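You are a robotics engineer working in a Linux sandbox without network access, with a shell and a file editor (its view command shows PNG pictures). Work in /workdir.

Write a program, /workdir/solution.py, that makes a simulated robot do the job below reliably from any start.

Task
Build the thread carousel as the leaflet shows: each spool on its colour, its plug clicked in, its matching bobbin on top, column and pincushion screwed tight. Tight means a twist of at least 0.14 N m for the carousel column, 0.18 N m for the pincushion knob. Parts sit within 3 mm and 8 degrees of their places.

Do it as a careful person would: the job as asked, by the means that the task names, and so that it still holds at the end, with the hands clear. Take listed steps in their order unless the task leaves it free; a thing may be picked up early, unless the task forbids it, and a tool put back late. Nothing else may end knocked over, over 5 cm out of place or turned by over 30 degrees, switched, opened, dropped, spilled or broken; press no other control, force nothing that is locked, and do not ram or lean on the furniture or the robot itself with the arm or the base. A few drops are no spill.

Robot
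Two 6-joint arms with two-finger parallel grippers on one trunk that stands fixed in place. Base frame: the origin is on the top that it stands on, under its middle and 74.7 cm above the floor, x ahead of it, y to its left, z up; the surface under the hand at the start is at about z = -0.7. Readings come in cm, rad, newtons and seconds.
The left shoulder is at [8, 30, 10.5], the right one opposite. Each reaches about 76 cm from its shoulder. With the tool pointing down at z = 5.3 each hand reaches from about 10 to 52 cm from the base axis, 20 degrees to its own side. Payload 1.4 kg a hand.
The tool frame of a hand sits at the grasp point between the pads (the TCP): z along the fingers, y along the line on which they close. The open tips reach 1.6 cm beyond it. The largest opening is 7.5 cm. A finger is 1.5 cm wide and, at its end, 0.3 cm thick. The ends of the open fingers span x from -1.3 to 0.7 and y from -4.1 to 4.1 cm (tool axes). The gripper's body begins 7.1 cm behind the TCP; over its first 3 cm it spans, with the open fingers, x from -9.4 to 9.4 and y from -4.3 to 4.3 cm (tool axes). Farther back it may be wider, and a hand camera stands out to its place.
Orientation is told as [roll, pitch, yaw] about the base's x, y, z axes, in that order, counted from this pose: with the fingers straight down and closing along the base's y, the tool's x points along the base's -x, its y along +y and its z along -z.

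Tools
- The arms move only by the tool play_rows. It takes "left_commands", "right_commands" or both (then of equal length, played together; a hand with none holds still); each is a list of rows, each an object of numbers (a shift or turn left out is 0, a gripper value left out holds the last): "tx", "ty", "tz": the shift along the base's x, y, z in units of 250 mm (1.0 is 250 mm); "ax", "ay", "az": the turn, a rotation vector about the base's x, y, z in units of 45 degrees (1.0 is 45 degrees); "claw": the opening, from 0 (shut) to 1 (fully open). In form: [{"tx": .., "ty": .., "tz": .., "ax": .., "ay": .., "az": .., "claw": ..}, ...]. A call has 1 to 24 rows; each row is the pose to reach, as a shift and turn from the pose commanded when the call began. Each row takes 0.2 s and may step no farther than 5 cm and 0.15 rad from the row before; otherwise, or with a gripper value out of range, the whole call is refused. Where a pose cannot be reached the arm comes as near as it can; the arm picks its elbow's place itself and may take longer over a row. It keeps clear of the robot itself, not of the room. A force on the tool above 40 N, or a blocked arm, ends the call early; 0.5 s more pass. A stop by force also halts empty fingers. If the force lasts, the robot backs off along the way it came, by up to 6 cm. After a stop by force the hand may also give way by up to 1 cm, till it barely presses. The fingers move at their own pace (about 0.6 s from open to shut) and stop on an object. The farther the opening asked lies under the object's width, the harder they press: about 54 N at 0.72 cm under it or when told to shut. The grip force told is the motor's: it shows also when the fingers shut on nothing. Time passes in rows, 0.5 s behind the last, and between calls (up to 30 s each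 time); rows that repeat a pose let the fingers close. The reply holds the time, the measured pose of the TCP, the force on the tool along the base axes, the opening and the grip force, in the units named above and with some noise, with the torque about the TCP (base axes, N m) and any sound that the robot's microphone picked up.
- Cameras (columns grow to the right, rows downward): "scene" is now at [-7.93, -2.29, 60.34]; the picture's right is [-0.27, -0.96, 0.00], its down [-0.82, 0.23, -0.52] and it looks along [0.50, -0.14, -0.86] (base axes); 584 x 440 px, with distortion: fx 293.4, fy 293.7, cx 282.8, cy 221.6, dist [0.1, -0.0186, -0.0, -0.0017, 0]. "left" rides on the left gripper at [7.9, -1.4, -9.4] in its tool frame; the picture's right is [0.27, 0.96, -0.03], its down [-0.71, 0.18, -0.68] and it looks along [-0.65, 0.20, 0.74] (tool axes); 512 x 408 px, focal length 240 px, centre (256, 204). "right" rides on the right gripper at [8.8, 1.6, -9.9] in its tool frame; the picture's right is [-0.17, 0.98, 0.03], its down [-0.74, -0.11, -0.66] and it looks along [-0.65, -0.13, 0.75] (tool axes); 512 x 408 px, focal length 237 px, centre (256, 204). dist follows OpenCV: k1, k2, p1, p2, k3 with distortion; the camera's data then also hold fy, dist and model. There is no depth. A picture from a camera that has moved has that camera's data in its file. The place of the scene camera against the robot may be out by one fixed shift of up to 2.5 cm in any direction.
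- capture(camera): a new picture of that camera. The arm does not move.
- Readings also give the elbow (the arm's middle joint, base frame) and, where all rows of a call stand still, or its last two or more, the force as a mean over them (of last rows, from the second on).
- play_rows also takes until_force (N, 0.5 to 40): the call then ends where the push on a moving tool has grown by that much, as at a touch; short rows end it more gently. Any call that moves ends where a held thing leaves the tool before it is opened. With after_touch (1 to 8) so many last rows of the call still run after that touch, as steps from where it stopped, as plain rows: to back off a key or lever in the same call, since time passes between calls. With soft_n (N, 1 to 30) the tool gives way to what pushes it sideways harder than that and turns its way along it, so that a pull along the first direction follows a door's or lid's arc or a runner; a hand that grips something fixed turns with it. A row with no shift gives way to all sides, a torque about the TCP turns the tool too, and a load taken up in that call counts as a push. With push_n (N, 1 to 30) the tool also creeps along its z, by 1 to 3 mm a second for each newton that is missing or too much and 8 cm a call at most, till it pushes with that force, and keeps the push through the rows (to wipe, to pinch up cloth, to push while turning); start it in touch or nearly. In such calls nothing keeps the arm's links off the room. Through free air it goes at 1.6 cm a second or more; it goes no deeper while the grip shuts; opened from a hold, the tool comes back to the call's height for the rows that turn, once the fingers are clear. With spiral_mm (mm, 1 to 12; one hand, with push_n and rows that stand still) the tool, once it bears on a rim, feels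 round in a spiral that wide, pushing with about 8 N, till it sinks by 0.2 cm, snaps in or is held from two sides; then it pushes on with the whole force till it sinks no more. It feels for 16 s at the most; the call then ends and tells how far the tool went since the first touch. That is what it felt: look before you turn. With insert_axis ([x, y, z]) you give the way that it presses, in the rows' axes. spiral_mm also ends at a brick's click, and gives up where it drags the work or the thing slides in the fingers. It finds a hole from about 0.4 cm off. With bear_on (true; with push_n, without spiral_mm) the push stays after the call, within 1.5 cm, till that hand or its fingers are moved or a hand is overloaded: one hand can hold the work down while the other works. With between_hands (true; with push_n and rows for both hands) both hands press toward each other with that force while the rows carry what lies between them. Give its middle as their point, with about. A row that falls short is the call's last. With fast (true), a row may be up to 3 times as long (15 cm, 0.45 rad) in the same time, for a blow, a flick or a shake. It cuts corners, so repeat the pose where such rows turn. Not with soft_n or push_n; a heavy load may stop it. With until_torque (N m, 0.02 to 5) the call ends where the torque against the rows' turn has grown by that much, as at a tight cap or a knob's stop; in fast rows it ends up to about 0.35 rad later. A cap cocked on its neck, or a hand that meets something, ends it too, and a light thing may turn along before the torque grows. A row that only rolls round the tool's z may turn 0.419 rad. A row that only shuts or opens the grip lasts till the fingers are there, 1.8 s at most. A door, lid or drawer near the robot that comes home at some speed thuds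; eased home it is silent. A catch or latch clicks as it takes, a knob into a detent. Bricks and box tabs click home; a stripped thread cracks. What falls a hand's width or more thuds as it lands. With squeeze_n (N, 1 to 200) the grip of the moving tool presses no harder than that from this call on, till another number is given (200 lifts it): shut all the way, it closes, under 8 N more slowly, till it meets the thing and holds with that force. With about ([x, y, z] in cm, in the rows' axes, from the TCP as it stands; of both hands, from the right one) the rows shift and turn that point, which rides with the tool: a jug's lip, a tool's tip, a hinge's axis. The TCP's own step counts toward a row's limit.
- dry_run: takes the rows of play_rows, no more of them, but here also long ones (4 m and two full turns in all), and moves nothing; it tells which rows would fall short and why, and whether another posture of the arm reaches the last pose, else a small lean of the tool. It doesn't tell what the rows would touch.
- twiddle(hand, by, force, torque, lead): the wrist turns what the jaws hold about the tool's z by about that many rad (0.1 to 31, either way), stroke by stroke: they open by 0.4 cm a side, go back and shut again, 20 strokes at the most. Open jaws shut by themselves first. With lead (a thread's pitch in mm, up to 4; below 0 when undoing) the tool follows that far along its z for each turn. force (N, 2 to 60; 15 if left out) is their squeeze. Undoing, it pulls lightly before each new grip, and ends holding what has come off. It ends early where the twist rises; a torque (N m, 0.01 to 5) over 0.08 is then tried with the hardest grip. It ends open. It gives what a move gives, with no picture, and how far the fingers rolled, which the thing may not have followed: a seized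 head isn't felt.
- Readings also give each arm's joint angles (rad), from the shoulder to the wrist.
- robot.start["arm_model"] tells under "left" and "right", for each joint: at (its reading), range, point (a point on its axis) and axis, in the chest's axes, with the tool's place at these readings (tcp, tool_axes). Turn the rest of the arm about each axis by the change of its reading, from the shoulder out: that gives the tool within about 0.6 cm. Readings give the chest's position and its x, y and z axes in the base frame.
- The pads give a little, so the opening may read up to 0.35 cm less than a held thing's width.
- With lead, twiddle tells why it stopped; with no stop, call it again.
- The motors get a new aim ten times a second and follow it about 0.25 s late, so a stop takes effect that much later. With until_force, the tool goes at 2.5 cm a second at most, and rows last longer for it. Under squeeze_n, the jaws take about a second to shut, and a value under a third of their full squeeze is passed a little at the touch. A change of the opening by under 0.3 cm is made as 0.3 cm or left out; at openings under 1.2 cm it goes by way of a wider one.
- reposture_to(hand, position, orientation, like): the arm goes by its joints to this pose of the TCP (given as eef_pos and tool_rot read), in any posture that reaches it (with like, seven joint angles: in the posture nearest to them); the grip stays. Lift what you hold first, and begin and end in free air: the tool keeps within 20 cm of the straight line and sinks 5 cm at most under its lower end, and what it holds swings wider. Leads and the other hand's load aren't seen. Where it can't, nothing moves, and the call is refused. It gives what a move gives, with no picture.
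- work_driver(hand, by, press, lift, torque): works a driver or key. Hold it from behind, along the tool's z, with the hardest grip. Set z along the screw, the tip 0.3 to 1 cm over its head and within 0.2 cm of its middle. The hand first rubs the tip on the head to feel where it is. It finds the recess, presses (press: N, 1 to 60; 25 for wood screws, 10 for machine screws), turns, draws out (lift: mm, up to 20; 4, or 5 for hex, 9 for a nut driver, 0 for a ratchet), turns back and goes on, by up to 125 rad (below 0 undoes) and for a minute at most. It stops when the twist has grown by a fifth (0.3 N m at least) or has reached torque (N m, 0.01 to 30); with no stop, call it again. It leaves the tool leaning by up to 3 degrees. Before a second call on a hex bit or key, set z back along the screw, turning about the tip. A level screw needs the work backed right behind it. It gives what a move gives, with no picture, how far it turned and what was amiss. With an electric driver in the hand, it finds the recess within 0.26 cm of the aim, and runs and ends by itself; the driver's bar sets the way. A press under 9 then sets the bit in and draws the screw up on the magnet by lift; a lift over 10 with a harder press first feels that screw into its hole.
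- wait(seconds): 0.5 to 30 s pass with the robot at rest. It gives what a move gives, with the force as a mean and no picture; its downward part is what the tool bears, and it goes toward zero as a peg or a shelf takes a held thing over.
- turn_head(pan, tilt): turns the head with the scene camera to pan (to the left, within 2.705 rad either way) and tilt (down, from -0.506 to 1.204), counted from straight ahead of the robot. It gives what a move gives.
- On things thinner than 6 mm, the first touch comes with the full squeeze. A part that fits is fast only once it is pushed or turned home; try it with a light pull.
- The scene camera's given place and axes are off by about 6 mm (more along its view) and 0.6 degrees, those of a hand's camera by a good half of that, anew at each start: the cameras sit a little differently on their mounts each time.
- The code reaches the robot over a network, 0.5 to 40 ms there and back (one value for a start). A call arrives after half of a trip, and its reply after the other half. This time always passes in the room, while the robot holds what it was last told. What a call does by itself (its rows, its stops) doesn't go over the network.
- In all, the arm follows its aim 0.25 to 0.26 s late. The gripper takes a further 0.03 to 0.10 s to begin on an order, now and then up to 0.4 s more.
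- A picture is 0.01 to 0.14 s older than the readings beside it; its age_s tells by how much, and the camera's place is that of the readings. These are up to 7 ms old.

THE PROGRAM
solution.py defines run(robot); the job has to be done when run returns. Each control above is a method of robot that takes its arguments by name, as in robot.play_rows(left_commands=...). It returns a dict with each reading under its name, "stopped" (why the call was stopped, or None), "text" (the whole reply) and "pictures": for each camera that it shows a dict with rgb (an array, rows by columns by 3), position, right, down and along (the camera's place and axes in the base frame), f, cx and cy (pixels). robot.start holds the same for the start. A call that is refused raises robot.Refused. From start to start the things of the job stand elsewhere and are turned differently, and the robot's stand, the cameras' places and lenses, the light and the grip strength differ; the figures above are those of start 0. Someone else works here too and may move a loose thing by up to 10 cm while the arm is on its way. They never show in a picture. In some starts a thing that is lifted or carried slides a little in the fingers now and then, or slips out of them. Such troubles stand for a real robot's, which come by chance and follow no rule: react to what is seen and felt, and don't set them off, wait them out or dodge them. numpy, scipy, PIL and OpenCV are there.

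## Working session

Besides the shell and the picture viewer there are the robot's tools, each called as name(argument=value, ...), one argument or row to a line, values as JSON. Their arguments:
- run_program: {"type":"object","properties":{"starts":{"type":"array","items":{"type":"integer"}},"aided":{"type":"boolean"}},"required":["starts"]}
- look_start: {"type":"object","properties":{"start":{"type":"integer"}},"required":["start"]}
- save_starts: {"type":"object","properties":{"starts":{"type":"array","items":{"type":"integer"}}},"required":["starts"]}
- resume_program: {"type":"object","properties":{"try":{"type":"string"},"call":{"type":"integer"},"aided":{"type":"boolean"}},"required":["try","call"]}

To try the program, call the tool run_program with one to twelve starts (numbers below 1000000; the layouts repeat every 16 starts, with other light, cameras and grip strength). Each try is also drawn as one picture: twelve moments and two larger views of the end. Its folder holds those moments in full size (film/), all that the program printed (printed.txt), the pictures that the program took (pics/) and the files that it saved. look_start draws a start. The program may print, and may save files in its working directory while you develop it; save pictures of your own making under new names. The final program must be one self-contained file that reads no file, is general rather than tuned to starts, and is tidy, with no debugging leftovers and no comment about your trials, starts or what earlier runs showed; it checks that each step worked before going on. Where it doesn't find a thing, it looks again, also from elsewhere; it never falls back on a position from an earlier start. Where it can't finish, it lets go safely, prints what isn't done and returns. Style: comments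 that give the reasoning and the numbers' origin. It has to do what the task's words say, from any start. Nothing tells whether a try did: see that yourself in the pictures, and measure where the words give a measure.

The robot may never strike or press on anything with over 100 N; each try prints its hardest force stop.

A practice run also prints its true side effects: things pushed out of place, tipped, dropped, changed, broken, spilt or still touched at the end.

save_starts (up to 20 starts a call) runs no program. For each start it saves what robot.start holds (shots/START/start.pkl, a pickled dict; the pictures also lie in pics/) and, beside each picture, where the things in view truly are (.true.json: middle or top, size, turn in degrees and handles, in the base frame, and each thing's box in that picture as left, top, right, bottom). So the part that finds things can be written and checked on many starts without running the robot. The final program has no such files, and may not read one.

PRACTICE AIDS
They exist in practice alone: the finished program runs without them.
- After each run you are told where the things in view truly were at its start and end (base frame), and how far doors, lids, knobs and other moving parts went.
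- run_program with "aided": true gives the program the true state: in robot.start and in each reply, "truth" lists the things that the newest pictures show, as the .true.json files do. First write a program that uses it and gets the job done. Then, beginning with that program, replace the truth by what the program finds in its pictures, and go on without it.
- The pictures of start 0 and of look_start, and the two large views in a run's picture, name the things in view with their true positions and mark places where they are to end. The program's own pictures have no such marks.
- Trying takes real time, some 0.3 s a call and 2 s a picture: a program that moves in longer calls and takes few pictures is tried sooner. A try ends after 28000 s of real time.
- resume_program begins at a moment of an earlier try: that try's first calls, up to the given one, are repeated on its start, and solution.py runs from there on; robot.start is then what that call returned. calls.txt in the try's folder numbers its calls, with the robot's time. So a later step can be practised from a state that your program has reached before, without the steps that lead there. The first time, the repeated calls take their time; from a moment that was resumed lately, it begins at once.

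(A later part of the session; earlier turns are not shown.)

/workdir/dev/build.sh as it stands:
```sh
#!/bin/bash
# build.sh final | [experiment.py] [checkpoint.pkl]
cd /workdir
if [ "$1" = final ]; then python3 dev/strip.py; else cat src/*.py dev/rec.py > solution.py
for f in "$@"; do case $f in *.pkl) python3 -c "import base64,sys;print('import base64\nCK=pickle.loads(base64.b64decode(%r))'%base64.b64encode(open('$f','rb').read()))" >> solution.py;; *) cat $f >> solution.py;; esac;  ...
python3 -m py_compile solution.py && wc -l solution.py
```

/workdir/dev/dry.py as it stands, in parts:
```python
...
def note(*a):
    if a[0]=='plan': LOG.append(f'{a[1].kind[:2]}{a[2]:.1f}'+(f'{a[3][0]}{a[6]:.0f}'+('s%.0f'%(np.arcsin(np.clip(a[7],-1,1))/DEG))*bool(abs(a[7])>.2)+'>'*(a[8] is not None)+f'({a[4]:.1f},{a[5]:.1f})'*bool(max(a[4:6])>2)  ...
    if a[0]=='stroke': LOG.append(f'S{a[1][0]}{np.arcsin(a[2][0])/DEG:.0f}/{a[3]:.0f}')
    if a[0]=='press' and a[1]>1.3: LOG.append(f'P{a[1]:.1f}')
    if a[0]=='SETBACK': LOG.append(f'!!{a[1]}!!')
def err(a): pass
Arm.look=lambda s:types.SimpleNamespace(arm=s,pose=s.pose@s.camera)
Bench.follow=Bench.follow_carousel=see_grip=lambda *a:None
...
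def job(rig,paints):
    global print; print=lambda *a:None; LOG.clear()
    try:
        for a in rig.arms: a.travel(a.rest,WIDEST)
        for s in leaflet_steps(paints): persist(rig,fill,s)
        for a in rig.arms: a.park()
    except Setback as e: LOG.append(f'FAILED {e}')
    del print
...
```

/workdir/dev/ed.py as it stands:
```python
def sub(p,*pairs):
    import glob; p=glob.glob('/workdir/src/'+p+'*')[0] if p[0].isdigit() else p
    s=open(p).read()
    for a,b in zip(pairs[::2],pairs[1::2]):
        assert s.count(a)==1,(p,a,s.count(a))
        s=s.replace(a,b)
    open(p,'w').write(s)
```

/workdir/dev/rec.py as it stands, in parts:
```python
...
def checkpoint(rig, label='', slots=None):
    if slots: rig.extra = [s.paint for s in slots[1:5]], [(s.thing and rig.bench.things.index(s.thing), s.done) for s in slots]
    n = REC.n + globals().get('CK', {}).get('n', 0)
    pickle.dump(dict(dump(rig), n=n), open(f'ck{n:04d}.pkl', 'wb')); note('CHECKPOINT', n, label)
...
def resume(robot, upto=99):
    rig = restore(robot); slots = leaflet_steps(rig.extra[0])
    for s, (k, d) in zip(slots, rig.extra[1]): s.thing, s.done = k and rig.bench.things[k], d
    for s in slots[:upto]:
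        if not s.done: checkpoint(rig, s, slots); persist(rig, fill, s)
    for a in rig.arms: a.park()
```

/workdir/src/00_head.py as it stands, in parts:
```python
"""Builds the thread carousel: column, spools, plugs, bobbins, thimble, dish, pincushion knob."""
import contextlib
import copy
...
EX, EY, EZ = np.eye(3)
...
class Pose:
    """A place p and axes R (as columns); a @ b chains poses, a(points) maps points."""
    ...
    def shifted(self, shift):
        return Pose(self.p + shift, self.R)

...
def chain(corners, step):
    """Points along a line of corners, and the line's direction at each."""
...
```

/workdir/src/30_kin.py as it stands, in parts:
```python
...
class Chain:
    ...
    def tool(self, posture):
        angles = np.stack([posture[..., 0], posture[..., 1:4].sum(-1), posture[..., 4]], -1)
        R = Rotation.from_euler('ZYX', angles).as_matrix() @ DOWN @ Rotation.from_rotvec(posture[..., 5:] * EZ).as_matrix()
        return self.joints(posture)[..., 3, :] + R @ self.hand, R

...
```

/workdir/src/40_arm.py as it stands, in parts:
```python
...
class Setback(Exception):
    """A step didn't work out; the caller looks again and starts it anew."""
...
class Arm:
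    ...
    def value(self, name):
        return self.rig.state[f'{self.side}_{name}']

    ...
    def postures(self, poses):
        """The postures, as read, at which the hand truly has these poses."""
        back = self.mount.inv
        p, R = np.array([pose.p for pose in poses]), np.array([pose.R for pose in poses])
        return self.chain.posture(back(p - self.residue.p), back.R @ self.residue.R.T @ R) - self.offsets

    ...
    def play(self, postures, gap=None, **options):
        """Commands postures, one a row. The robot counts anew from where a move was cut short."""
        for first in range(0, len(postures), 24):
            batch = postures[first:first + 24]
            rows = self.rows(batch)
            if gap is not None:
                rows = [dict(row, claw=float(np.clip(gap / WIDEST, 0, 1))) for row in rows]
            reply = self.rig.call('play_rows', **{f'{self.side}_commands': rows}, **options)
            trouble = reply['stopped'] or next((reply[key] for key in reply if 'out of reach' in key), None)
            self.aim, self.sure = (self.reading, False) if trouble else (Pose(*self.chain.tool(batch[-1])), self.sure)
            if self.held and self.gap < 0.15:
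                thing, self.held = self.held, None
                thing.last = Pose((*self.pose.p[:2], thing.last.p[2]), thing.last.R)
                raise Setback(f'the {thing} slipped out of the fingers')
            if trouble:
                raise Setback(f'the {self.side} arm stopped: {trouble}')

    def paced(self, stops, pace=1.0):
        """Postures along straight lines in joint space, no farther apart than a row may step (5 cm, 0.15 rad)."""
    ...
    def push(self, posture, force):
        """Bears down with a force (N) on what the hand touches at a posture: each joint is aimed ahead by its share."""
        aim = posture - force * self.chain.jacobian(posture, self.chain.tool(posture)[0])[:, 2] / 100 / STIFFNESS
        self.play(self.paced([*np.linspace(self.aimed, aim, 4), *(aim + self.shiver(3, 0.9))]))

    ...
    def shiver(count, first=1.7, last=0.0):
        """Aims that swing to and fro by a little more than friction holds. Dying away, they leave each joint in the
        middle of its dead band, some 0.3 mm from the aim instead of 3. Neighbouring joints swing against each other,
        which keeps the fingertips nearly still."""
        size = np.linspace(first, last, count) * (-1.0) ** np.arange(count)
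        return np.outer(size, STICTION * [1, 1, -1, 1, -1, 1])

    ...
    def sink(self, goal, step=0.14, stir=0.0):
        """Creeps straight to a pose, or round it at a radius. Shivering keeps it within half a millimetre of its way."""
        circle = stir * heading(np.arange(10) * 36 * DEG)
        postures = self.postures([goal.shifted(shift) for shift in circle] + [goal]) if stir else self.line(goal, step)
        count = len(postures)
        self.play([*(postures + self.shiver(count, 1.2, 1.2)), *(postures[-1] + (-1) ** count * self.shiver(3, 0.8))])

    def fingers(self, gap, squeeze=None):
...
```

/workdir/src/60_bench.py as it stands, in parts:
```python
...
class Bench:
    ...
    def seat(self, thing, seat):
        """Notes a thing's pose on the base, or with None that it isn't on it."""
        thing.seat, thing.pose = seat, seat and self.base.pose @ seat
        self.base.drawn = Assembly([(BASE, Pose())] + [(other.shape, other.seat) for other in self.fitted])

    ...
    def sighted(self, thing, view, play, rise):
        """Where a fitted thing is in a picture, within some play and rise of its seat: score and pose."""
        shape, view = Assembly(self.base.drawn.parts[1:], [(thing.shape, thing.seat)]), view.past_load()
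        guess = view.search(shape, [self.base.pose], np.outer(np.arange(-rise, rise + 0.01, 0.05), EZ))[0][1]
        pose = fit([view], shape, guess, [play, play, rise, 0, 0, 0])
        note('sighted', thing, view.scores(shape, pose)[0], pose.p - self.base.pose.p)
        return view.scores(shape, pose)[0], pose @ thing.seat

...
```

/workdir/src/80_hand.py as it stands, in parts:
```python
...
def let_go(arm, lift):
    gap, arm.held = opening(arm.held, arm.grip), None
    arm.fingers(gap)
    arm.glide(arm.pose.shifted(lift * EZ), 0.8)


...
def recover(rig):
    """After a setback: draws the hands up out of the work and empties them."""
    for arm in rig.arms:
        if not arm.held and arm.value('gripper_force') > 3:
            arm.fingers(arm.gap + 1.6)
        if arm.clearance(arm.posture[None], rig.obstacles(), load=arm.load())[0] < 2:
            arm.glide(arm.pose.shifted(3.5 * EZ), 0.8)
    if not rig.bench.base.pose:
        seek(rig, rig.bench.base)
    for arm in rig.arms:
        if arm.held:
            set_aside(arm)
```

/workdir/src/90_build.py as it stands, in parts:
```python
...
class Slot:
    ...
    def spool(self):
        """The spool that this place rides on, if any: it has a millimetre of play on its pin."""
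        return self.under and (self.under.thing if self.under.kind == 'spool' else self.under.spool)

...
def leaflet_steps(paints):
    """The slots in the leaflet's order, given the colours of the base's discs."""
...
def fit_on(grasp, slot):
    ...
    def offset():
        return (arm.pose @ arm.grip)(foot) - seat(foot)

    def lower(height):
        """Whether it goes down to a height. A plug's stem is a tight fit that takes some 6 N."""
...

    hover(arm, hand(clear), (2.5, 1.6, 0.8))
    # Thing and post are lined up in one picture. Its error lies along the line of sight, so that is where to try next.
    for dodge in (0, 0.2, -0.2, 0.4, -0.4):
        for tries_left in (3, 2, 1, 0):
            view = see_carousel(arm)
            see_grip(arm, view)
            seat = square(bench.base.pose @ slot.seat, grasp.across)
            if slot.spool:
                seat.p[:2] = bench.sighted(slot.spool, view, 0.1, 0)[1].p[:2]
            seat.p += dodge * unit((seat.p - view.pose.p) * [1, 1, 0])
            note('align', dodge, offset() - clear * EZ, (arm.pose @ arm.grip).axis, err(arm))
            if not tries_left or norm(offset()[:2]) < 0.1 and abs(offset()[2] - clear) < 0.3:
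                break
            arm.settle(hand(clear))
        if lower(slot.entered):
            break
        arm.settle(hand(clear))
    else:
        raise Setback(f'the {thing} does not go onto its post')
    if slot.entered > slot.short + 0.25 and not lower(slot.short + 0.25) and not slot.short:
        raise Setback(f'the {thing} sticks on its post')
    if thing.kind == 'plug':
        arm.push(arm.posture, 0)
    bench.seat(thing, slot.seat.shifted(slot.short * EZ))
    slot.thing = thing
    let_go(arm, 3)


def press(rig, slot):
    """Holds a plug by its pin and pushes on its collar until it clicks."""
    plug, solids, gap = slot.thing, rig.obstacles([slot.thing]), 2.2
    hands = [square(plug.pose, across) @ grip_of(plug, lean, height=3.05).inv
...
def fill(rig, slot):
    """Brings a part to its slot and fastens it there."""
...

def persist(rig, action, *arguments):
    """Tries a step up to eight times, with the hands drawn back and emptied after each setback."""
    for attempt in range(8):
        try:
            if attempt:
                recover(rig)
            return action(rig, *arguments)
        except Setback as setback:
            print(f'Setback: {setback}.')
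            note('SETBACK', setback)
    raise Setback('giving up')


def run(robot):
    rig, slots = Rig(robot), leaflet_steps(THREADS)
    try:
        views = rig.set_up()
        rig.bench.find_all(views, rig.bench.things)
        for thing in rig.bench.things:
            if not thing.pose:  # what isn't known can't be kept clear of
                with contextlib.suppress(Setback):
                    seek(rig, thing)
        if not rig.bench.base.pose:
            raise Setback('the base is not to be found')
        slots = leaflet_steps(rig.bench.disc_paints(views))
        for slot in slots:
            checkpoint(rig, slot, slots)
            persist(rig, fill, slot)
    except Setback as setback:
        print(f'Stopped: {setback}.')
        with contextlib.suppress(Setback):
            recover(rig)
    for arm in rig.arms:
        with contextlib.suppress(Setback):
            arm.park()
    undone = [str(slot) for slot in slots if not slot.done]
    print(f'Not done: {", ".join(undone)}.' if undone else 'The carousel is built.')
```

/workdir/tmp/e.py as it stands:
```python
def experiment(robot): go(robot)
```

```bash
cd /workdir && cat dev/n; W=150 dev/n 024 'at grasp|gap |sighted|carousel [0-9]|follow ' | head -150
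```

```text
#!/bin/bash
# notes of a run, compact:  n RUN [grep -v pattern]
d=$(ls -d /workdir/runs/$1* | tail -1); grep -v -E "${2:-^$}" $d/notes.txt | sed 's/  */ /g; s/\[ /[/g; s/ \]/]/g; s/\b0\././g' | cut -c1-${W:-170}
[56 51s] CHECKPOINT 56 column
[56 51s] plan column 1.764 right .574 1.191 60.0 .0 None
[70 88s] grip column .667 .659 [.01 .02 .01] [-.13 .59 -.22] 2.41
[70 88s] align 0 [.72 -.14 2.19] [-.03 -.01 1.] [-.02 -.08 .04]
[73 93s] grip column .603 .6 [-.02 .01 -.02] [-.07 -.36 -.12] 2.41
[73 93s] align 0 [-. -.26 -.16] [-.01 .01 1.] [-.12 -.03 -.01]
[76 99s] grip column .631 .634 [-. . -.] [.01 -.02 .02] 2.41
[76 99s] align 0 [-.11 -.14 -.12] [-. .01 1.] [-.07 -.03 .04]
[79 104s] grip column .643 .627 [-.02 .02 -.02] [-.16 -.4 -.27] 2.41
[79 104s] align 0 [.01 -.09 -.08] [-.01 .01 1.] [-.06 -.05 .]
[80 107s] lower 0 [.15 .08 .61] .8 [-5.1, .4, -1.5]
[81 109s] lower 0 [.16 .04 .49] .75 [-7.5, -1.0, -.7]
[83 111s] stroke left [-.17 . -.98] 225.0
[88 118s] height column .571 .528
[91 122s] height column .658 .515
[96 137s] turned 225.018 2.91 20.2 .015
[103 157s] turned 224.923 2.91 20.1 .035
[110 176s] turned 224.883 2.91 20.3 .019
[113 181s] height column .665 .284
[118 196s] turned 224.969 2.91 19.5 .041
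[125 216s] turned 224.733 2.88 20.2 .072
[131 232s] turned 224.796 2.91 19.4 .049
[134 237s] height column .689 .045
[137 241s] reply play_rows stopped in row 14 (left hand): the torque grew by the amount asked; the commanded pose is now the measured one {'stopped in
[137 247s] turned 95.629 2.88 20.1 -.12
[139 249s] tighten .201 [.08, .12, .25] [-5. -16. 14. -8. 11. 31.]
[140 250s] tighten .383 [.41, .07, .43] [-5. -13. 11. -6. -3. 49.]
[141 250s] tighten .585 [.15, -.08, .59] [-6. -13. 10. -4. -3. 73.]
[145 254s] height column .588 .026
[145 254s] CHECKPOINT 145 red spool
[145 254s] plan red spool .956 right .411 .545 -10.0 .0 None
[154 267s] UNSETTLED [.31 .31 .39]
[157 272s] UNSETTLED [.31 .38 .39]
[166 281s] grip red spool .837 .837 [.03 -. .02] [.36 .55 -.06] 3.16
[166 281s] align 0 [.29 .15 2.58] [.02 .01 1.] [.05 .01 -.03]
[169 287s] grip red spool .725 .725 [.01 -.02 .] [.49 .26 -.09] 3.16
[169 287s] align 0 [.1 -.06 .05] [-.01 .01 1.] [.01 .01 .]
[171 289s] grip red spool .724 .724 [-. . -.] [.01 -.02 -.] 3.16
[171 289s] align 0 [-.06 .16 .04] [-. -. 1.] [.03 -. .01]
[173 292s] grip red spool .721 .721 [. -. .] [.07 .06 -.01] 3.16
[173 292s] align 0 [-.11 .09 -.07] [-. -. 1.] [-.02 .06 .02]
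[174 295s] lower 0 [-.02 .01 1.66] 1.95 [.3, -.9, -.6]
[175 298s] lower 0 [-.11 .07 .23] .25 [-3.1, -6.4, -.9]
[178 301s] height red spool .789 -.051
[178 301s] CHECKPOINT 178 yellow spool
[178 301s] plan yellow spool 1.381 left .717 .665 -20.0 .0 None
[195 324s] grip yellow spool .79 .79 [-.03 . -.02] [-.04 .47 .02] 3.19
[195 324s] align 0 [.02 .12 3.33] [-. .01 1.] [-.06 .03 .02]
[198 330s] grip yellow spool .78 .78 [-. .01 -.] [-.14 -.09 .05] 3.19
[198 330s] align 0 [.01 .07 .15] [-.01 -. 1.] [-.03 .01 .]
[199 334s] lower 0 [.03 -.04 1.74] 1.95 [-.4, -.6, .0]
[200 338s] lower 0 [.06 .06 .02] .25 [-.5, 1.8, -.7]
[203 340s] height yellow spool .807 .01
[203 340s] CHECKPOINT 203 green spool
[203 340s] plan green spool 1.05 left .411 .639 -10.0 .0 None
[217 359s] grip green spool .749 .749 [-.02 -.01 -.01] [.2 .13 -.04] 3.16
[217 359s] align 0 [.29 .34 2.9] [-.02 . 1.] [-.02 .01 .05]
[219 362s] grip green spool .786 .786 [.01 . .01] [-.06 .22 .01] 3.16
[219 362s] align 0 [-.03 -.01 -.05] [-. -. 1.] [-.01 .04 .]
[220 365s] lower 0 [.06 -.04 1.82] 1.95 [.6, .7, .7]
[221 369s] lower 0 [.03 -.02 .14] .25 [.8, -3.0, 2.7]
[224 371s] height green spool .785 -.051
[224 371s] CHECKPOINT 224 blue spool
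[224 371s] plan blue spool .963 left .414 .549 -10.0 .0 None
[241 393s] grip blue spool .76 .76 [-.01 -. -.] [.16 .3 -.03] 3.19
[241 393s] align 0 [.19 .17 2.54] [-.01 -.01 1.] [-.14 .01 .11]
[244 399s] grip blue spool .672 .672 [.01 -. .] [.06 .17 -.01] 3.19
[244 399s] align 0 [-.11 .09 -.01] [.01 -. 1.] [-.08 -.03 .06]
[247 404s] grip blue spool .662 .662 [. . .] [-.05 .05 .01] 3.19
[247 404s] align 0 [-.08 .07 -.11] [. -. 1.] [-.1 -.02 .06]
[249 407s] grip blue spool .656 .656 [-. -. -.] [.03 -.09 -.01] 3.19
[249 407s] align 0 [.04 -.03 -.01] [-. . 1.] [-.1 -.01 .06]
[250 410s] lower 0 [.08 -.04 1.72] 1.95 [-.3, .4, .6]
[251 414s] lower 0 [.07 -.11 .31] .25 [.3, -1.9, 1.8]
[252 417s] lower .25 [.06 -.12 -.03] .25 [1.0, -.8, .0]
[255 420s] height blue spool .787 -.042
[255 420s] CHECKPOINT 255 red plug
[262 426s] plan plug 3.056 right .481 .609 -110.0 .0 [12.83 12.39 .85]
[277 451s] grip plug .692 .692 [. . .] [.09 .62 .26] 1.62
[287 469s] plan plug 1.792 left .879 .912 -60.0 .0 None
[301 489s] grip plug .733 .733 [.02 .01 .02] [.34 3.02 -.59] 1.6
[301 489s] align 0 [-.2 .35 2.84] [.03 -.05 1.] [.03 -.01 .02]
[303 495s] UNSETTLED [-.08 .08 -.22]
[304 495s] grip plug .723 .728 [-. -. -.] [.04 .32 -.06] 1.6
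[304 495s] align 0 [-.17 .03 -.23] [.01 -.01 1.] [.05 .01 -.02]
[306 497s] grip plug .739 .744 [-. -. -.] [.01 -.01 -.02] 1.6
[306 497s] align 0 [-.11 -.04 .03] [. . 1.] [-.01 .08 .02]
[308 499s] grip plug .745 .75 [. . .] [-.04 -.05 .08] 1.6
[308 499s] align 0 [-.01 .03 -.04] [-. . 1.] [-.01 .04 -.01]
[310 504s] lower 0 [-.07 .23 .46] 1.0 [2.0, -1.8, 5.3]
[311 504s] REFUSED play_rows row 1 steps farther than a row can; nothing moved
[311 504s] SETBACK the robot refused: row 1 steps farther than a row can; nothing moved
[316 511s] SLID plug .264 .352 [-.07 -.01 -.04] [-.3 -5.67 .44] 1.6
[324 521s] reply dry_run None {'left hand would fall short': "row 5 (row 5: the arm would meet the robot's body; short by .9 cm and .14 rad; another p
[329 531s] SETBACK the plug is not where it was
[335 535s] plan plug 3.314 right 1.028 2.286 60.0 .0 None
[350 559s] grip plug .89 .89 [.01 .01 .01] [-.2 1.07 -.34] 1.62
[350 559s] align 0 [.47 -.39 2.6] [-.02 -.02 1.] [.02 -.01 -.05]
[353 565s] grip plug .913 .913 [. . .] [-.04 .03 -.07] 1.62
[353 565s] align 0 [-.04 .2 .02] [-. -. 1.] [.09 -.04 -.07]
[355 567s] grip plug .911 .911 [. . .] [. -.03 .] 1.62
[355 567s] align 0 [-.03 .09 -.03] [-. . 1.] [.03 -.06 -.02]
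[357 572s] lower 0 [.47 -.9 -2.01] 1.0 [.9, .6, 2.6]
[359 578s] lower 0 [.55 -.83 -2.03] .7 [-3.4, -1.4, 1.9]
[362 582s] press .702 right
[373 597s] height red plug .245 -.564
[373 597s] SETBACK the plug is not on its post
[378 607s] plan plug 3.059 right .463 .596 -120.0 .0 [12.83 12.39 .85]
[391 631s] grip plug .686 .686 [.03 -.02 .02] [-.3 1.27 -.52] 1.62
[402 648s] plan plug 1.813 left .903 .91 -60.0 .0 None
[414 665s] grip plug .682 .684 [-.02 -.01 -.02] [.15 3.18 -.26] 1.62
[414 665s] align 0 [-.1 .18 2.72] [.03 -.06 1.] [.03 .04 .04]
[417 670s] grip plug .716 .716 [-. . -.] [-.07 .15 .15] 1.62
[417 670s] align 0 [-.18 .07 -.17] [. -. 1.] [.04 -.03 .02]
[420 676s] grip plug .72 .72 [-. . -.] [-.04 -. .08] 1.62
[420 676s] align 0 [.09 -.01 .04] [-. . 1.] [.09 -. .01]
[422 680s] lower 0 [-2.45 2.14 -3.05] 1.0 [-1.2, 2.3, -.8]
[425 690s] lower 0 [-2.28 2.06 -3.1] .7 [1.3, .2, .4]
[428 694s] press .63 right
[439 712s] height red plug .252 -.583
[439 712s] SETBACK the plug is not on its post
[442 714s] plan plug 1.865 left .955 .91 -60.0 .0 None
[455 731s] SLID plug .427 .55 [-.08 .08 -.05] [.12 -6.65 -.2] 1.62
[455 731s] align 0 [-.06 -.37 2.82] [-.03 .1 .99] [-.11 .92 -.06]
[457 737s] UNSETTLED [.47 -.63 .98]
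[458 737s] grip plug .451 .451 [.01 -. .01] [.24 .87 -.32] 1.62
[458 737s] align 0 [.72 -.13 1.18] [-.02 .02 1.] [-.14 .55 -.13]
[460 742s] UNSETTLED [.23 -.32 .3]
[461 742s] grip plug .427 .427 [.01 -.02 .01] [.4 .63 -.54] 1.62
[461 742s] align 0 [.15 -.42 .27] [-. . 1.] [-.21 .63 -.12]
[463 747s] UNSETTLED [-.03 -.29 .28]
[464 747s] SETBACK the carousel is not where it was
[514 801s] SEEK base 14 (np.float64(.4773344304943746), array([22.5 , 1.84, .]), array([., ., 1.])) [22.51 1.85 -.]
[520 823s] grip plug .512 .512 [-. -. -.] [-.63 -1.31 .85] 1.62
[522 829s] UNSETTLED [.09 -.09 .45]
[531 844s] SEEK plug 1 (np.float64(.8536102777985942), array([57.1 , -3.67, .85]), array([.24, -.96, -.1])) [47.77 -7.01 .85]
[534 848s] plan plug inf None
[534 848s] SETBACK neither hand can carry the plug
[540 857s] SEEK plug 1 (np.float64(.7299834619667941), array([46.09, 15.21, .85]), array([-.69, -.72, -.1])) [23.31 7.36 7.36]
[543 862s] plan plug 1.862 left .844 1.018 60.0 .0 None
[548 871s] UNSETTLED [-.14 .19 -.1]
[557 883s] grip plug .893 .896 [.03 -.01 .02] [-.72 .4 -1.23] 1.62
[557 883s] align 0 [.17 .13 2.75] [-.02 -.03 1.] [.08 .02 .01]
[560 888s] grip plug .898 .898 [-. . -.] [.02 -.4 .05] 1.62
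[560 888s] align 0 [. .06 .14] [-. -.01 1.] [.11 .01 .01]
[562 893s] lower 0 [-.06 1.1 -1.72] 1.0 [1.7, -1.1, .6]
[564 900s] lower 0 [-.06 1.1 -1.96] .7 [-1.7, -.2, .2]
[567 904s] press .62 right
[578 919s] height red plug .182 -.673
[578 919s] SETBACK the plug is not on its post
```

View /workdir/runs/024_start1/film.png

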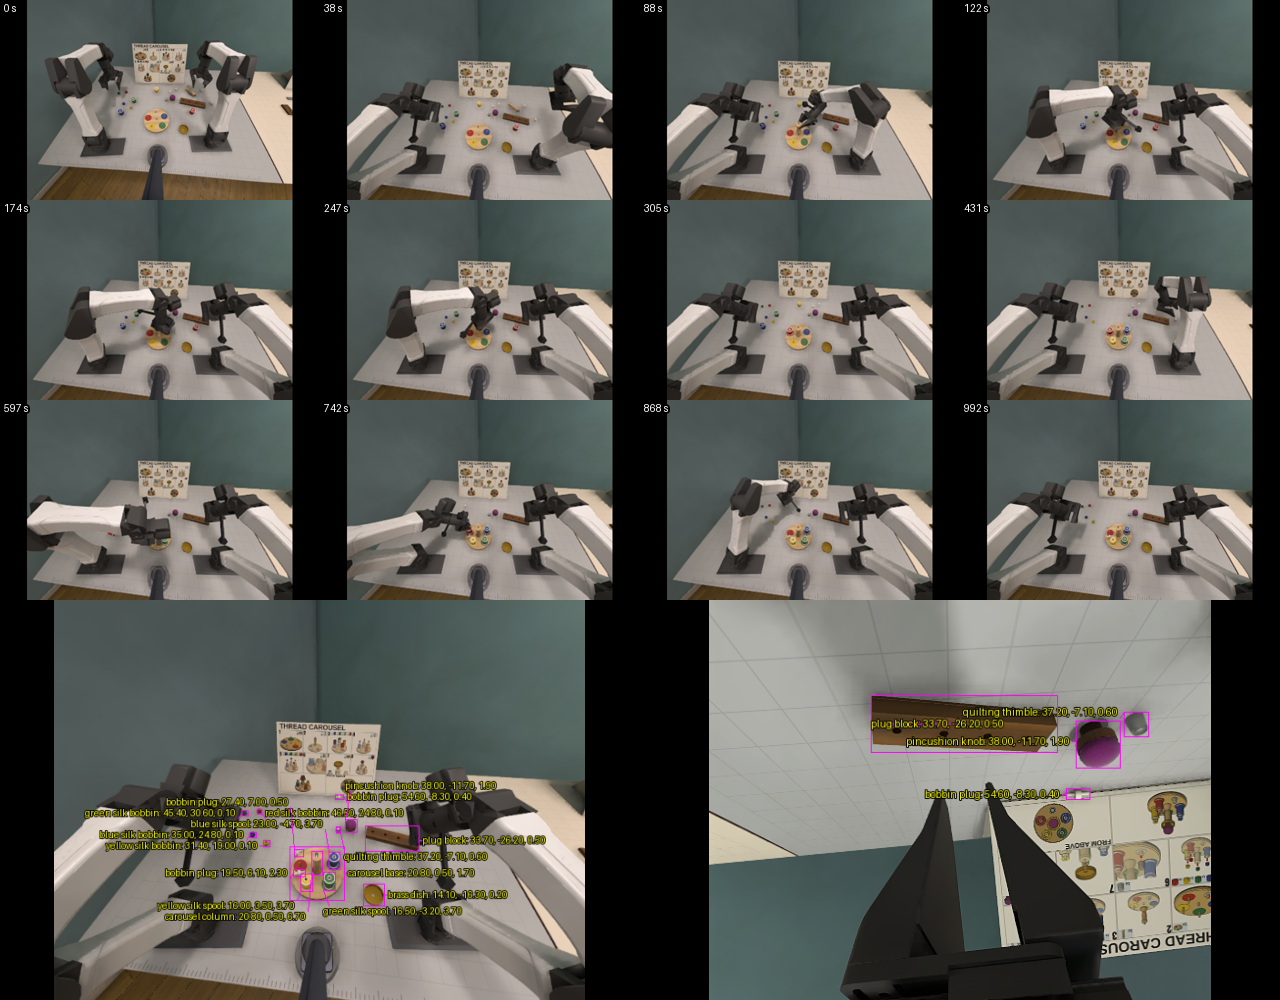

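```bash
cd /workdir && cat dev/mont.py | head -20; ls runs/024_start1/v03[0-7]* runs/024_start1/v04[1-4]* | xargs -n1 basename | tr '\n' ' '; R=runs/024_start1; python3 dev/mont.py $R/v0308.jpg $R/v0316.jpg $R/v0355.jpg $R/v0420.jpg $R/v0560.jpg $R/v0373.jpg -c 3 -s 0.5
```

```text
#!/usr/bin/env python3
import sys,cv2,numpy as np,argparse
ap=argparse.ArgumentParser(); ap.add_argument('f',nargs='+'); ap.add_argument('-s',type=float,default=1); ap.add_argument('-c',type=int,default=3)
ap.add_argument('-r',action='store_true'); ap.add_argument('-o',default='/workdir/tmp/m.png'); ap.add_argument('--crop',type=int,nargs=4); ap.add_argument('-g',type=float,default=1)
a=ap.parse_args(); ims=[]
for f in a.f:
    im=cv2.imread(f)
    if a.crop: im=im[a.crop[1]:a.crop[3],a.crop[0]:a.crop[2]]
    if a.r: im=im[::-1,::-1]
    if a.g!=1: im=(255*(im/255.)**a.g).astype(np.uint8)
    im=cv2.resize(im,None,fx=a.s,fy=a.s,interpolation=cv2.INTER_CUBIC if a.s>=1 else cv2.INTER_AREA)
    cv2.putText(im,f.split('/')[-1][:-4],(3,14),0,.45,(0,255,255),1); ims.append(im)
h=max(i.shape[0] for i in ims); w=max(i.shape[1] for i in ims); c=min(a.c,len(ims)); n=-(-len(ims)//c)
o=np.zeros((n*h,c*w,3),np.uint8)
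for k,i in enumerate(ims): o[k//c*h:k//c*h+i.shape[0],k%c*w:k%c*w+i.shape[1]]=i
cv2.imwrite(a.o,o)
v0301.jpg v0304.jpg v0306.jpg v0308.jpg v0316.jpg v0329.jpg v0335.jpg v0338.jpg v0341.jpg v0350.jpg v0353.jpg v0355.jpg v0368.jpg v0373.jpg v0378.jpg v0414.jpg v0417.jpg v0420.jpg v0434.jpg v0439.jpg v0442.jpg v0445.jpg v0447.jpg 
```

View /workdir/tmp/m.png

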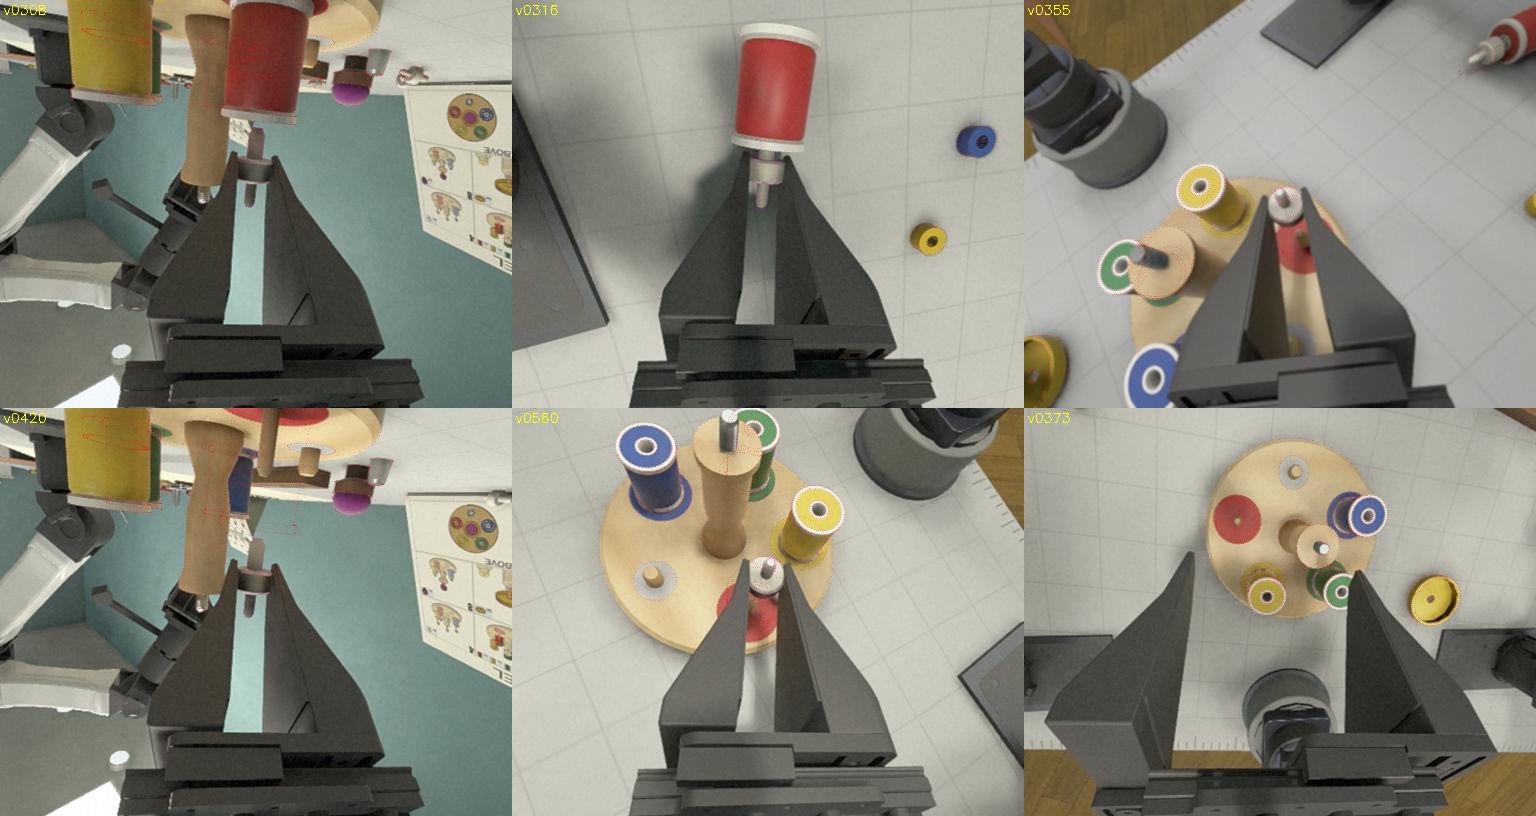

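```bash
cd /workdir && python3 - <<'E'
exec(open('dev/ed.py').read())
sub('40',"""            self.aim, self.sure = (self.reading, False) if trouble else (Pose(*self.chain.tool(batch[-1])), self.sure)
""","""            self.aim = Pose(*self.chain.tool(batch[-1]))
            for arm in self.rig.arms if trouble else ():
                arm.aim, arm.sure = arm.reading, False
""",
"""The robot counts anew from where a move was cut short.""","""Where a move is cut short, the robot counts anew from where both hands are.""",
"""        self.play([*(postures + self.shiver(count, 1.2, 1.2)), *(postures[-1] + (-1) ** count * self.shiver(3, 0.8))])
""","""        ending = postures[-1] + (-1) ** count * self.shiver(3, 0.8)
        self.play(self.paced([self.aimed, *(postures + self.shiver(count, 1.2, 1.2)), *ending]))
""")
sub('80',"""        if not arm.held and arm.value('gripper_force') > 3:
""","""        if arm.held and arm.held.seat:  # it stays on its post: a plug would pull its spool off
            arm.held = None
        if not arm.held and arm.value('gripper_force') > 3:
""")
sub('90',"""        return self.under and (self.under.thing if self.under.kind == 'spool' else self.under.spool)""",
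"""        return self.under and (self.under if self.under.kind == 'spool' else self.under.spool)""",
"The spool that this place rides on, if any: it has a millimetre of play on its pin.","The slot of the spool that this one rides on, if any.",
"""            if slot.spool:
                seat.p[:2] = bench.sighted(slot.spool, view, 0.1, 0)[1].p[:2]
""","""            if slot.spool:  # it has a millimetre of play on its pin
                score, spool = bench.sighted(slot.spool.thing, view, 0.1, 0)
                if score < 0.25 and not dodge:
                    slot.spool.done = False
                    raise Setback(f'the {slot.spool} does not show in its place')
                seat.p[:2] = spool.p[:2]
""",
"""    if slot.entered > slot.short + 0.25 and not lower(slot.short + 0.25) and not slot.short:
        raise Setback(f'the {thing} sticks on its post')
    if thing.kind == 'plug':
        arm.push(arm.posture, 0)
    bench.seat(thing, slot.seat.shifted(slot.short * EZ))
    slot.thing = thing
    let_go(arm, 3)
""","""    bench.seat(thing, slot.seat.shifted(slot.short * EZ))
    slot.thing = thing
    if offset()[2] > slot.short + 0.2:
        lower(slot.short + 0.25)
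    if thing.kind == 'plug':
        arm.push(arm.posture, 0)
    let_go(arm, 3)
""",
"""def persist(rig, action, *arguments):
    \"\"\"Tries a step up to eight times, with the hands drawn back and emptied after each setback.\"\"\"
    for attempt in range(8):
        try:
            if attempt:
                recover(rig)
            return action(rig, *arguments)
        except Setback as setback:
            print(f'Setback: {setback}.')
            note('SETBACK', setback)
    raise Setback('giving up')
""","""def build(rig, slots):
    \"\"\"Works on the first slot that isn't done, with the hands drawn back and emptied after each setback.\"\"\"
    setbacks, upset = collections.Counter(), False
    while slot := next((slot for slot in slots if not slot.done), None):
        try:
            if upset:
                recover(rig)
            checkpoint(rig, slot, slots)
            fill(rig, slot)
            upset = False
        except Setback as setback:
            note('SETBACK', setback)
            setbacks[slot], upset = setbacks[slot] + 1, True
            if setbacks[slot] == 8:
                raise
            print(f'Setback: {setback}.')
""",
"""        for slot in slots:
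            checkpoint(rig, slot, slots)
            persist(rig, fill, slot)
""","""        build(rig, slots)
""")
sub('00','import contextlib','import collections\nimport contextlib')
sub('dev/rec.py',"""    for s in slots[:upto]:
        if not s.done: checkpoint(rig, s, slots); persist(rig, fill, s)
""","""    build(rig, slots[:upto])
""")
sub('dev/dry.py',"for s in leaflet_steps(paints): persist(rig,fill,s)","build(rig,leaflet_steps(paints))","def err(a): pass","def err(a): pass\ndef checkpoint(*a): pass")
E
echo "def experiment(robot): resume(robot)" > tmp/e.py; dev/build.sh tmp/e.py runs/024_start1/ck0255.pkl; cat src/30* | sed -n 1,121p
```

```text
2080 solution.py

# ---------------------------------------------------------------- the robot's geometry

class Chain:
    """An arm's kinematics in the base frame, for many postures at once.

    A posture is (bearing, shoulder, elbow, wrist, side tilt, roll): the joint readings, but counted from the
    geometric zero and in one sense for both arms. Shoulder, elbow and wrist add up to the hand's pitch.
    """

    def __init__(self, model, chest):
        real = [0, 1, 3, 4, 5, 6]  # the model's third joint is a dummy
        points, axes = np.array(model['point'])[real] + chest, np.array(model['axis'])[real]
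        tool = Pose(np.array(model['tcp']) + chest, Rotation.from_matrix(np.array(model['tool_axes']).T).as_matrix())
        hub = points[5] + tool.axis * ((points[4] - points[5]) @ tool.axis)  # where the last two axes meet
        self.foot = points[0] * [1, 1, 0]
        self.hand = (tool.p - hub) @ tool.R
        out = unit((hub - self.foot) * [1, 1, 0])
        flat = [complex((p - self.foot) @ out, p[2]) for p in (*points[1:4], hub)]
        self.shoulder, self.lengths = flat[0], np.abs(np.diff(flat))
        across = np.cross(EZ, out)
        sense = np.sign((axes * [EZ, across, across, across, out, tool.axis]).sum(1))
        ends = (np.array(model['range'])[real] - np.array(model['at'])[real, None]) * sense[:, None]
        self.low, self.high = self.posture(tool.p, tool.R) + np.sort(ends).T
        self.low[2] = 0.3  # an elbow straighter than this hardly steers the reach
        self.low[4], self.high[4] = -1.3, 1.3  # beyond this, wrist and roll are nearly the same axis

    def posture(self, p, R):
        upper, fore, wrist = self.lengths
        hub, z = p - R @ self.hand - self.foot, R[..., 2]
        bearing = np.arctan2(hub[..., 1], hub[..., 0])
        out = heading(bearing)
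        pitch = np.arctan2(-(z * out).sum(-1), -z[..., 2])
        side = np.arcsin(np.clip((z * heading(bearing + np.pi / 2)).sum(-1), -1, 1))
        hinge = out * np.cos(pitch)[..., None] - EZ * np.sin(pitch)[..., None]
        roll = np.arctan2((R[..., 1] * hinge).sum(-1), -(R[..., 0] * hinge).sum(-1))
        span = norm(hub[..., :2]) + 1j * hub[..., 2] + 1j * wrist * np.exp(-1j * pitch) - self.shoulder
        elbow = np.arccos(np.clip((np.abs(span) ** 2 - upper ** 2 - fore ** 2) / (2 * upper * fore), -1, 1))
        shoulder = -np.angle(span) - np.angle(upper + fore * np.exp(1j * elbow))
        return np.stack([bearing, shoulder, elbow, pitch - shoulder - elbow, side, roll], -1)

    def margin(self, posture):
        """How far the nearest joint is from its end (rad); below zero the posture can't be taken."""
        return np.minimum(posture - self.low, self.high - posture).min(-1)

    def joints(self, posture):
        """The places of shoulder, elbow, wrist and hub."""
        links = self.lengths * np.exp(-1j * np.cumsum(posture[..., 1:4], -1)) * [1, 1, -1j]
        flat = self.shoulder + np.cumsum(np.concatenate([0 * links[..., :1], links], -1), -1)
        return self.foot + flat.real[..., None] * heading(posture[..., :1]) + flat.imag[..., None] * EZ

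    def hinge(self, posture):
        """The axis of the side tilt."""
        pitch = posture[..., 1:4].sum(-1)[..., None]
        return heading(posture[..., 0]) * np.cos(pitch) - EZ * np.sin(pitch)

    def tool(self, posture):
        angles = np.stack([posture[..., 0], posture[..., 1:4].sum(-1), posture[..., 4]], -1)
        R = Rotation.from_euler('ZYX', angles).as_matrix() @ DOWN @ Rotation.from_rotvec(posture[..., 5:] * EZ).as_matrix()
        return self.joints(posture)[..., 3, :] + R @ self.hand, R

    def jacobian(self, posture, point):
        """For each joint, the shift of a point on the hand and the hand's turn, per rad."""
        across = heading(posture[0] + np.pi / 2)
        axes = np.array([EZ, across, across, across, self.hinge(posture), self.tool(posture)[1][:, 2]])
        pivots = np.vstack([self.foot, self.joints(posture)[[0, 1, 2, 3, 3]]])
        return np.c_[np.cross(axes, point - pivots), axes]


WIDEST, TIP = 7.5, 1.6  # the largest opening; how far the tips reach beyond the TCP
# A finger in tool axes, y counted outward from its pad: the outline that its own camera sees, and three cross-sections.
FINGER_OUTLINE = np.array([(-4.67, 0.19, -3), (-0.75, 0, 1.57), (0.5, 0, 1.6), (0.57, 0.26, 1.62), (0.57, 0.91, -1.85),
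                           (0.68, 2.5, -4.1)])
FINGER = np.array([[(-0.75, 0, TIP), (0.52, 0, TIP), (0.57, 0.28, TIP), (-0.75, 0.28, TIP)],
                   [(-3.7, 0.14, -1.85), (0.52, 0, -1.85), (0.57, 0.91, -1.85), (-3.7, 0.9, -1.85)],
                   [(-8.6, 0.35, -7.1), (1.0, 0, -7.1), (1.0, 4.3, -6.5), (-8.6, 3.4, -7.1)]])
RAIL = np.array(list(itertools.product((-9.4, 1.4), (-5.0, 5.0), (-7.0, -10.1))))  # the gripper's body


def pair(points, gap):
    """Points of one finger, on both fingers at an opening."""
    return [(points + EY * gap / 2) * [1, side, 1] for side in (1, -1)]


class HandShape:
    """The gripper at one opening: convex pieces, and balls (x, y, z, radius) over its surface and its camera."""

    def __init__(self, gap, camera):
        fingers = pair(FINGER, gap)
        pieces = [finger[k:k + 2].reshape(-1, 3) for finger in fingers for k in (0, 1)] + [RAIL]
        self.faces = [np.unique(ConvexHull(piece).equations.round(5), axis=0) for piece in pieces]
        lines = [(RAIL[[0, 2, 6, 4, 0]], 1.4), (RAIL[[1, 3, 7, 5, 1]], 2.5)]
        lines += [([(-8, y, -7), (0, y, -7)], 1.6) for y in (-3.3, -1.6, 0, 1.6, 3.3)]
        for finger in fingers:
            lines += [(finger[:, k], 1.1) for k in range(4)]
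            lines += [(share * finger[:, 2] + (1 - share) * finger[:, 3], 1.6) for share in (0.33, 0.67)]
        points = np.vstack([RAIL] + [f.reshape(-1, 3) for f in fingers] + [chain(*line)[0] for line in lines])
        lens = camera.p - 1.2 * camera.axis
        balls = [(*lens, 2.4), (-8.3, 0, -11, 2.5)] + [(-4.4, 0, z, 3.3) for z in (-11, -14, -17)]
        balls += [(*p, 1.1) for p in chain([lens, (-2, 0, -12.5)], 1.5)[0]]
        self.balls = np.vstack([np.c_[points, np.zeros(len(points))], balls])
        self.camera, self.depths = camera, None

    def distance(self, points):
        pieces = [(points @ faces[:, :3].T + faces[:, 3]).max(-1) for faces in self.faces]
        return np.min(pieces + [norm(points - ball[:3]) - ball[3] for ball in self.balls if ball[3] > 0], 0)

    def sight(self, view):
        """For each pixel of the hand's own camera, the depth at which it meets the gripper."""
        if self.depths is None:
            height, width = view.sight.shape
            rays = (view.rays(np.mgrid[0.5:width:2, 0.5:height:2].T) @ self.camera.R.T).astype(np.float32)
            depths = np.full(rays.shape[:2], FAR, np.float32)
            for faces in self.faces:
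                rate = rays @ faces[:, :3].T.astype(np.float32) + 1e-9
                meets = -(faces[:, :3] @ self.camera.p + faces[:, 3]).astype(np.float32) / rate
                enters, leaves = np.where(rate < 0, meets, 0).max(2), np.where(rate > 0, meets, FAR).min(2)
                depths = np.minimum(depths, np.where(enters < leaves, enters + 0.15, FAR))
            self.depths = cv2.erode(depths, np.ones((3, 3), np.uint8))
        return cv2.resize(self.depths, view.sight.shape[::-1], interpolation=cv2.INTER_NEAREST)
```

resume_program(
  try="024_start1",
  call=255,
  aided=true,
)

```text
start 1: the program ran to its end; ended at 1344 s after 559 calls; force stops 0; side effects: none; picture: runs/025_start1/film.png
truly, at the start (base frame, cm): carousel base middle [20.8, 0.5, 1.7], turned 94.0 degrees; red silk spool middle [25.8, -24.0, 1.7], turned 80.0 degrees; red silk bobbin middle [46.5, 24.8, 0.1], turned 88.0 degrees; yellow silk spool middle [46.4, 0.3, 1.7], turned 123.0 degrees; yellow silk bobbin middle [31.4, 19.0, 0.1], turned 93.0 degrees; green silk spool middle [36.5, 17.2, 1.7], turned 38.0 degrees; green silk bobbin middle [45.4, 30.6, 0.1], turned 168.0 degrees; blue silk spool middle [26.6, 24.4, 1.7], turned -141.0 degrees; blue silk bobbin middle [35.0, 24.8, 0.1], turned -129.0 degrees; quilting thimble middle [37.2, -7.1, 0.6], turned 171.0 degrees; brass dish middle [14.1, -16.3, 0.2], turned 80.0 degrees; bobbin plug middle [33.0, -40.4, 0.3], turned -43.0 degrees; bobbin plug middle [48.1, -15.6, 0.3], turned -164.0 degrees; bobbin plug middle [45.2, -10.8, 0.3], turned -121.0 degrees; bobbin plug middle [46.7, -36.4, 0.3], turned -59.0 degrees; carousel column middle [43.8, -27.5, 1.0], turned -146.0 degrees
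truly, at the end (base frame, cm): carousel base middle [20.8, 0.5, 1.7], turned 94.0 degrees; red silk spool middle [22.1, 5.9, 3.7], turned 152.0 degrees; red silk bobbin middle [22.1, 5.9, 7.6], turned 29.0 degrees; yellow silk spool middle [16.0, 3.4, 3.7], turned 125.0 degrees; yellow silk bobbin middle [16.1, 3.4, 7.6], turned 78.0 degrees; green silk spool middle [16.6, -3.1, 3.7], turned -67.0 degrees; green silk bobbin middle [16.6, -3.1, 7.6], turned 63.0 degrees; blue silk spool middle [22.9, -4.8, 3.7], turned 160.0 degrees; blue silk bobbin middle [22.9, -4.8, 7.6], turned 157.0 degrees; quilting thimble middle [31.7, 4.4, 0.6], turned 137.0 degrees; brass dish middle [20.8, 0.4, 11.0], turned 125.0 degrees; bobbin plug middle [22.1, 5.9, 6.5], turned 123.0 degrees; bobbin plug middle [16.6, -3.1, 6.4], turned -79.0 degrees; carousel column middle [20.8, 0.5, 6.7], turned -51.0 degrees; pincushion knob middle [20.8, 0.5, 13.2], turned 111.0 degrees; plug block middle [33.7, -26.2, 0.5], turned -107.0 degrees
Setback: the blue bobbin is not where it was.
Setback: the carousel is not where it was.
Setback: the left arm stopped: row 1 (row 1: the arm can't take that pose from this posture; short by 0.0 cm and 0.052 rad).
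real 1121 in calls 1052 cpu 68 calls 559
```

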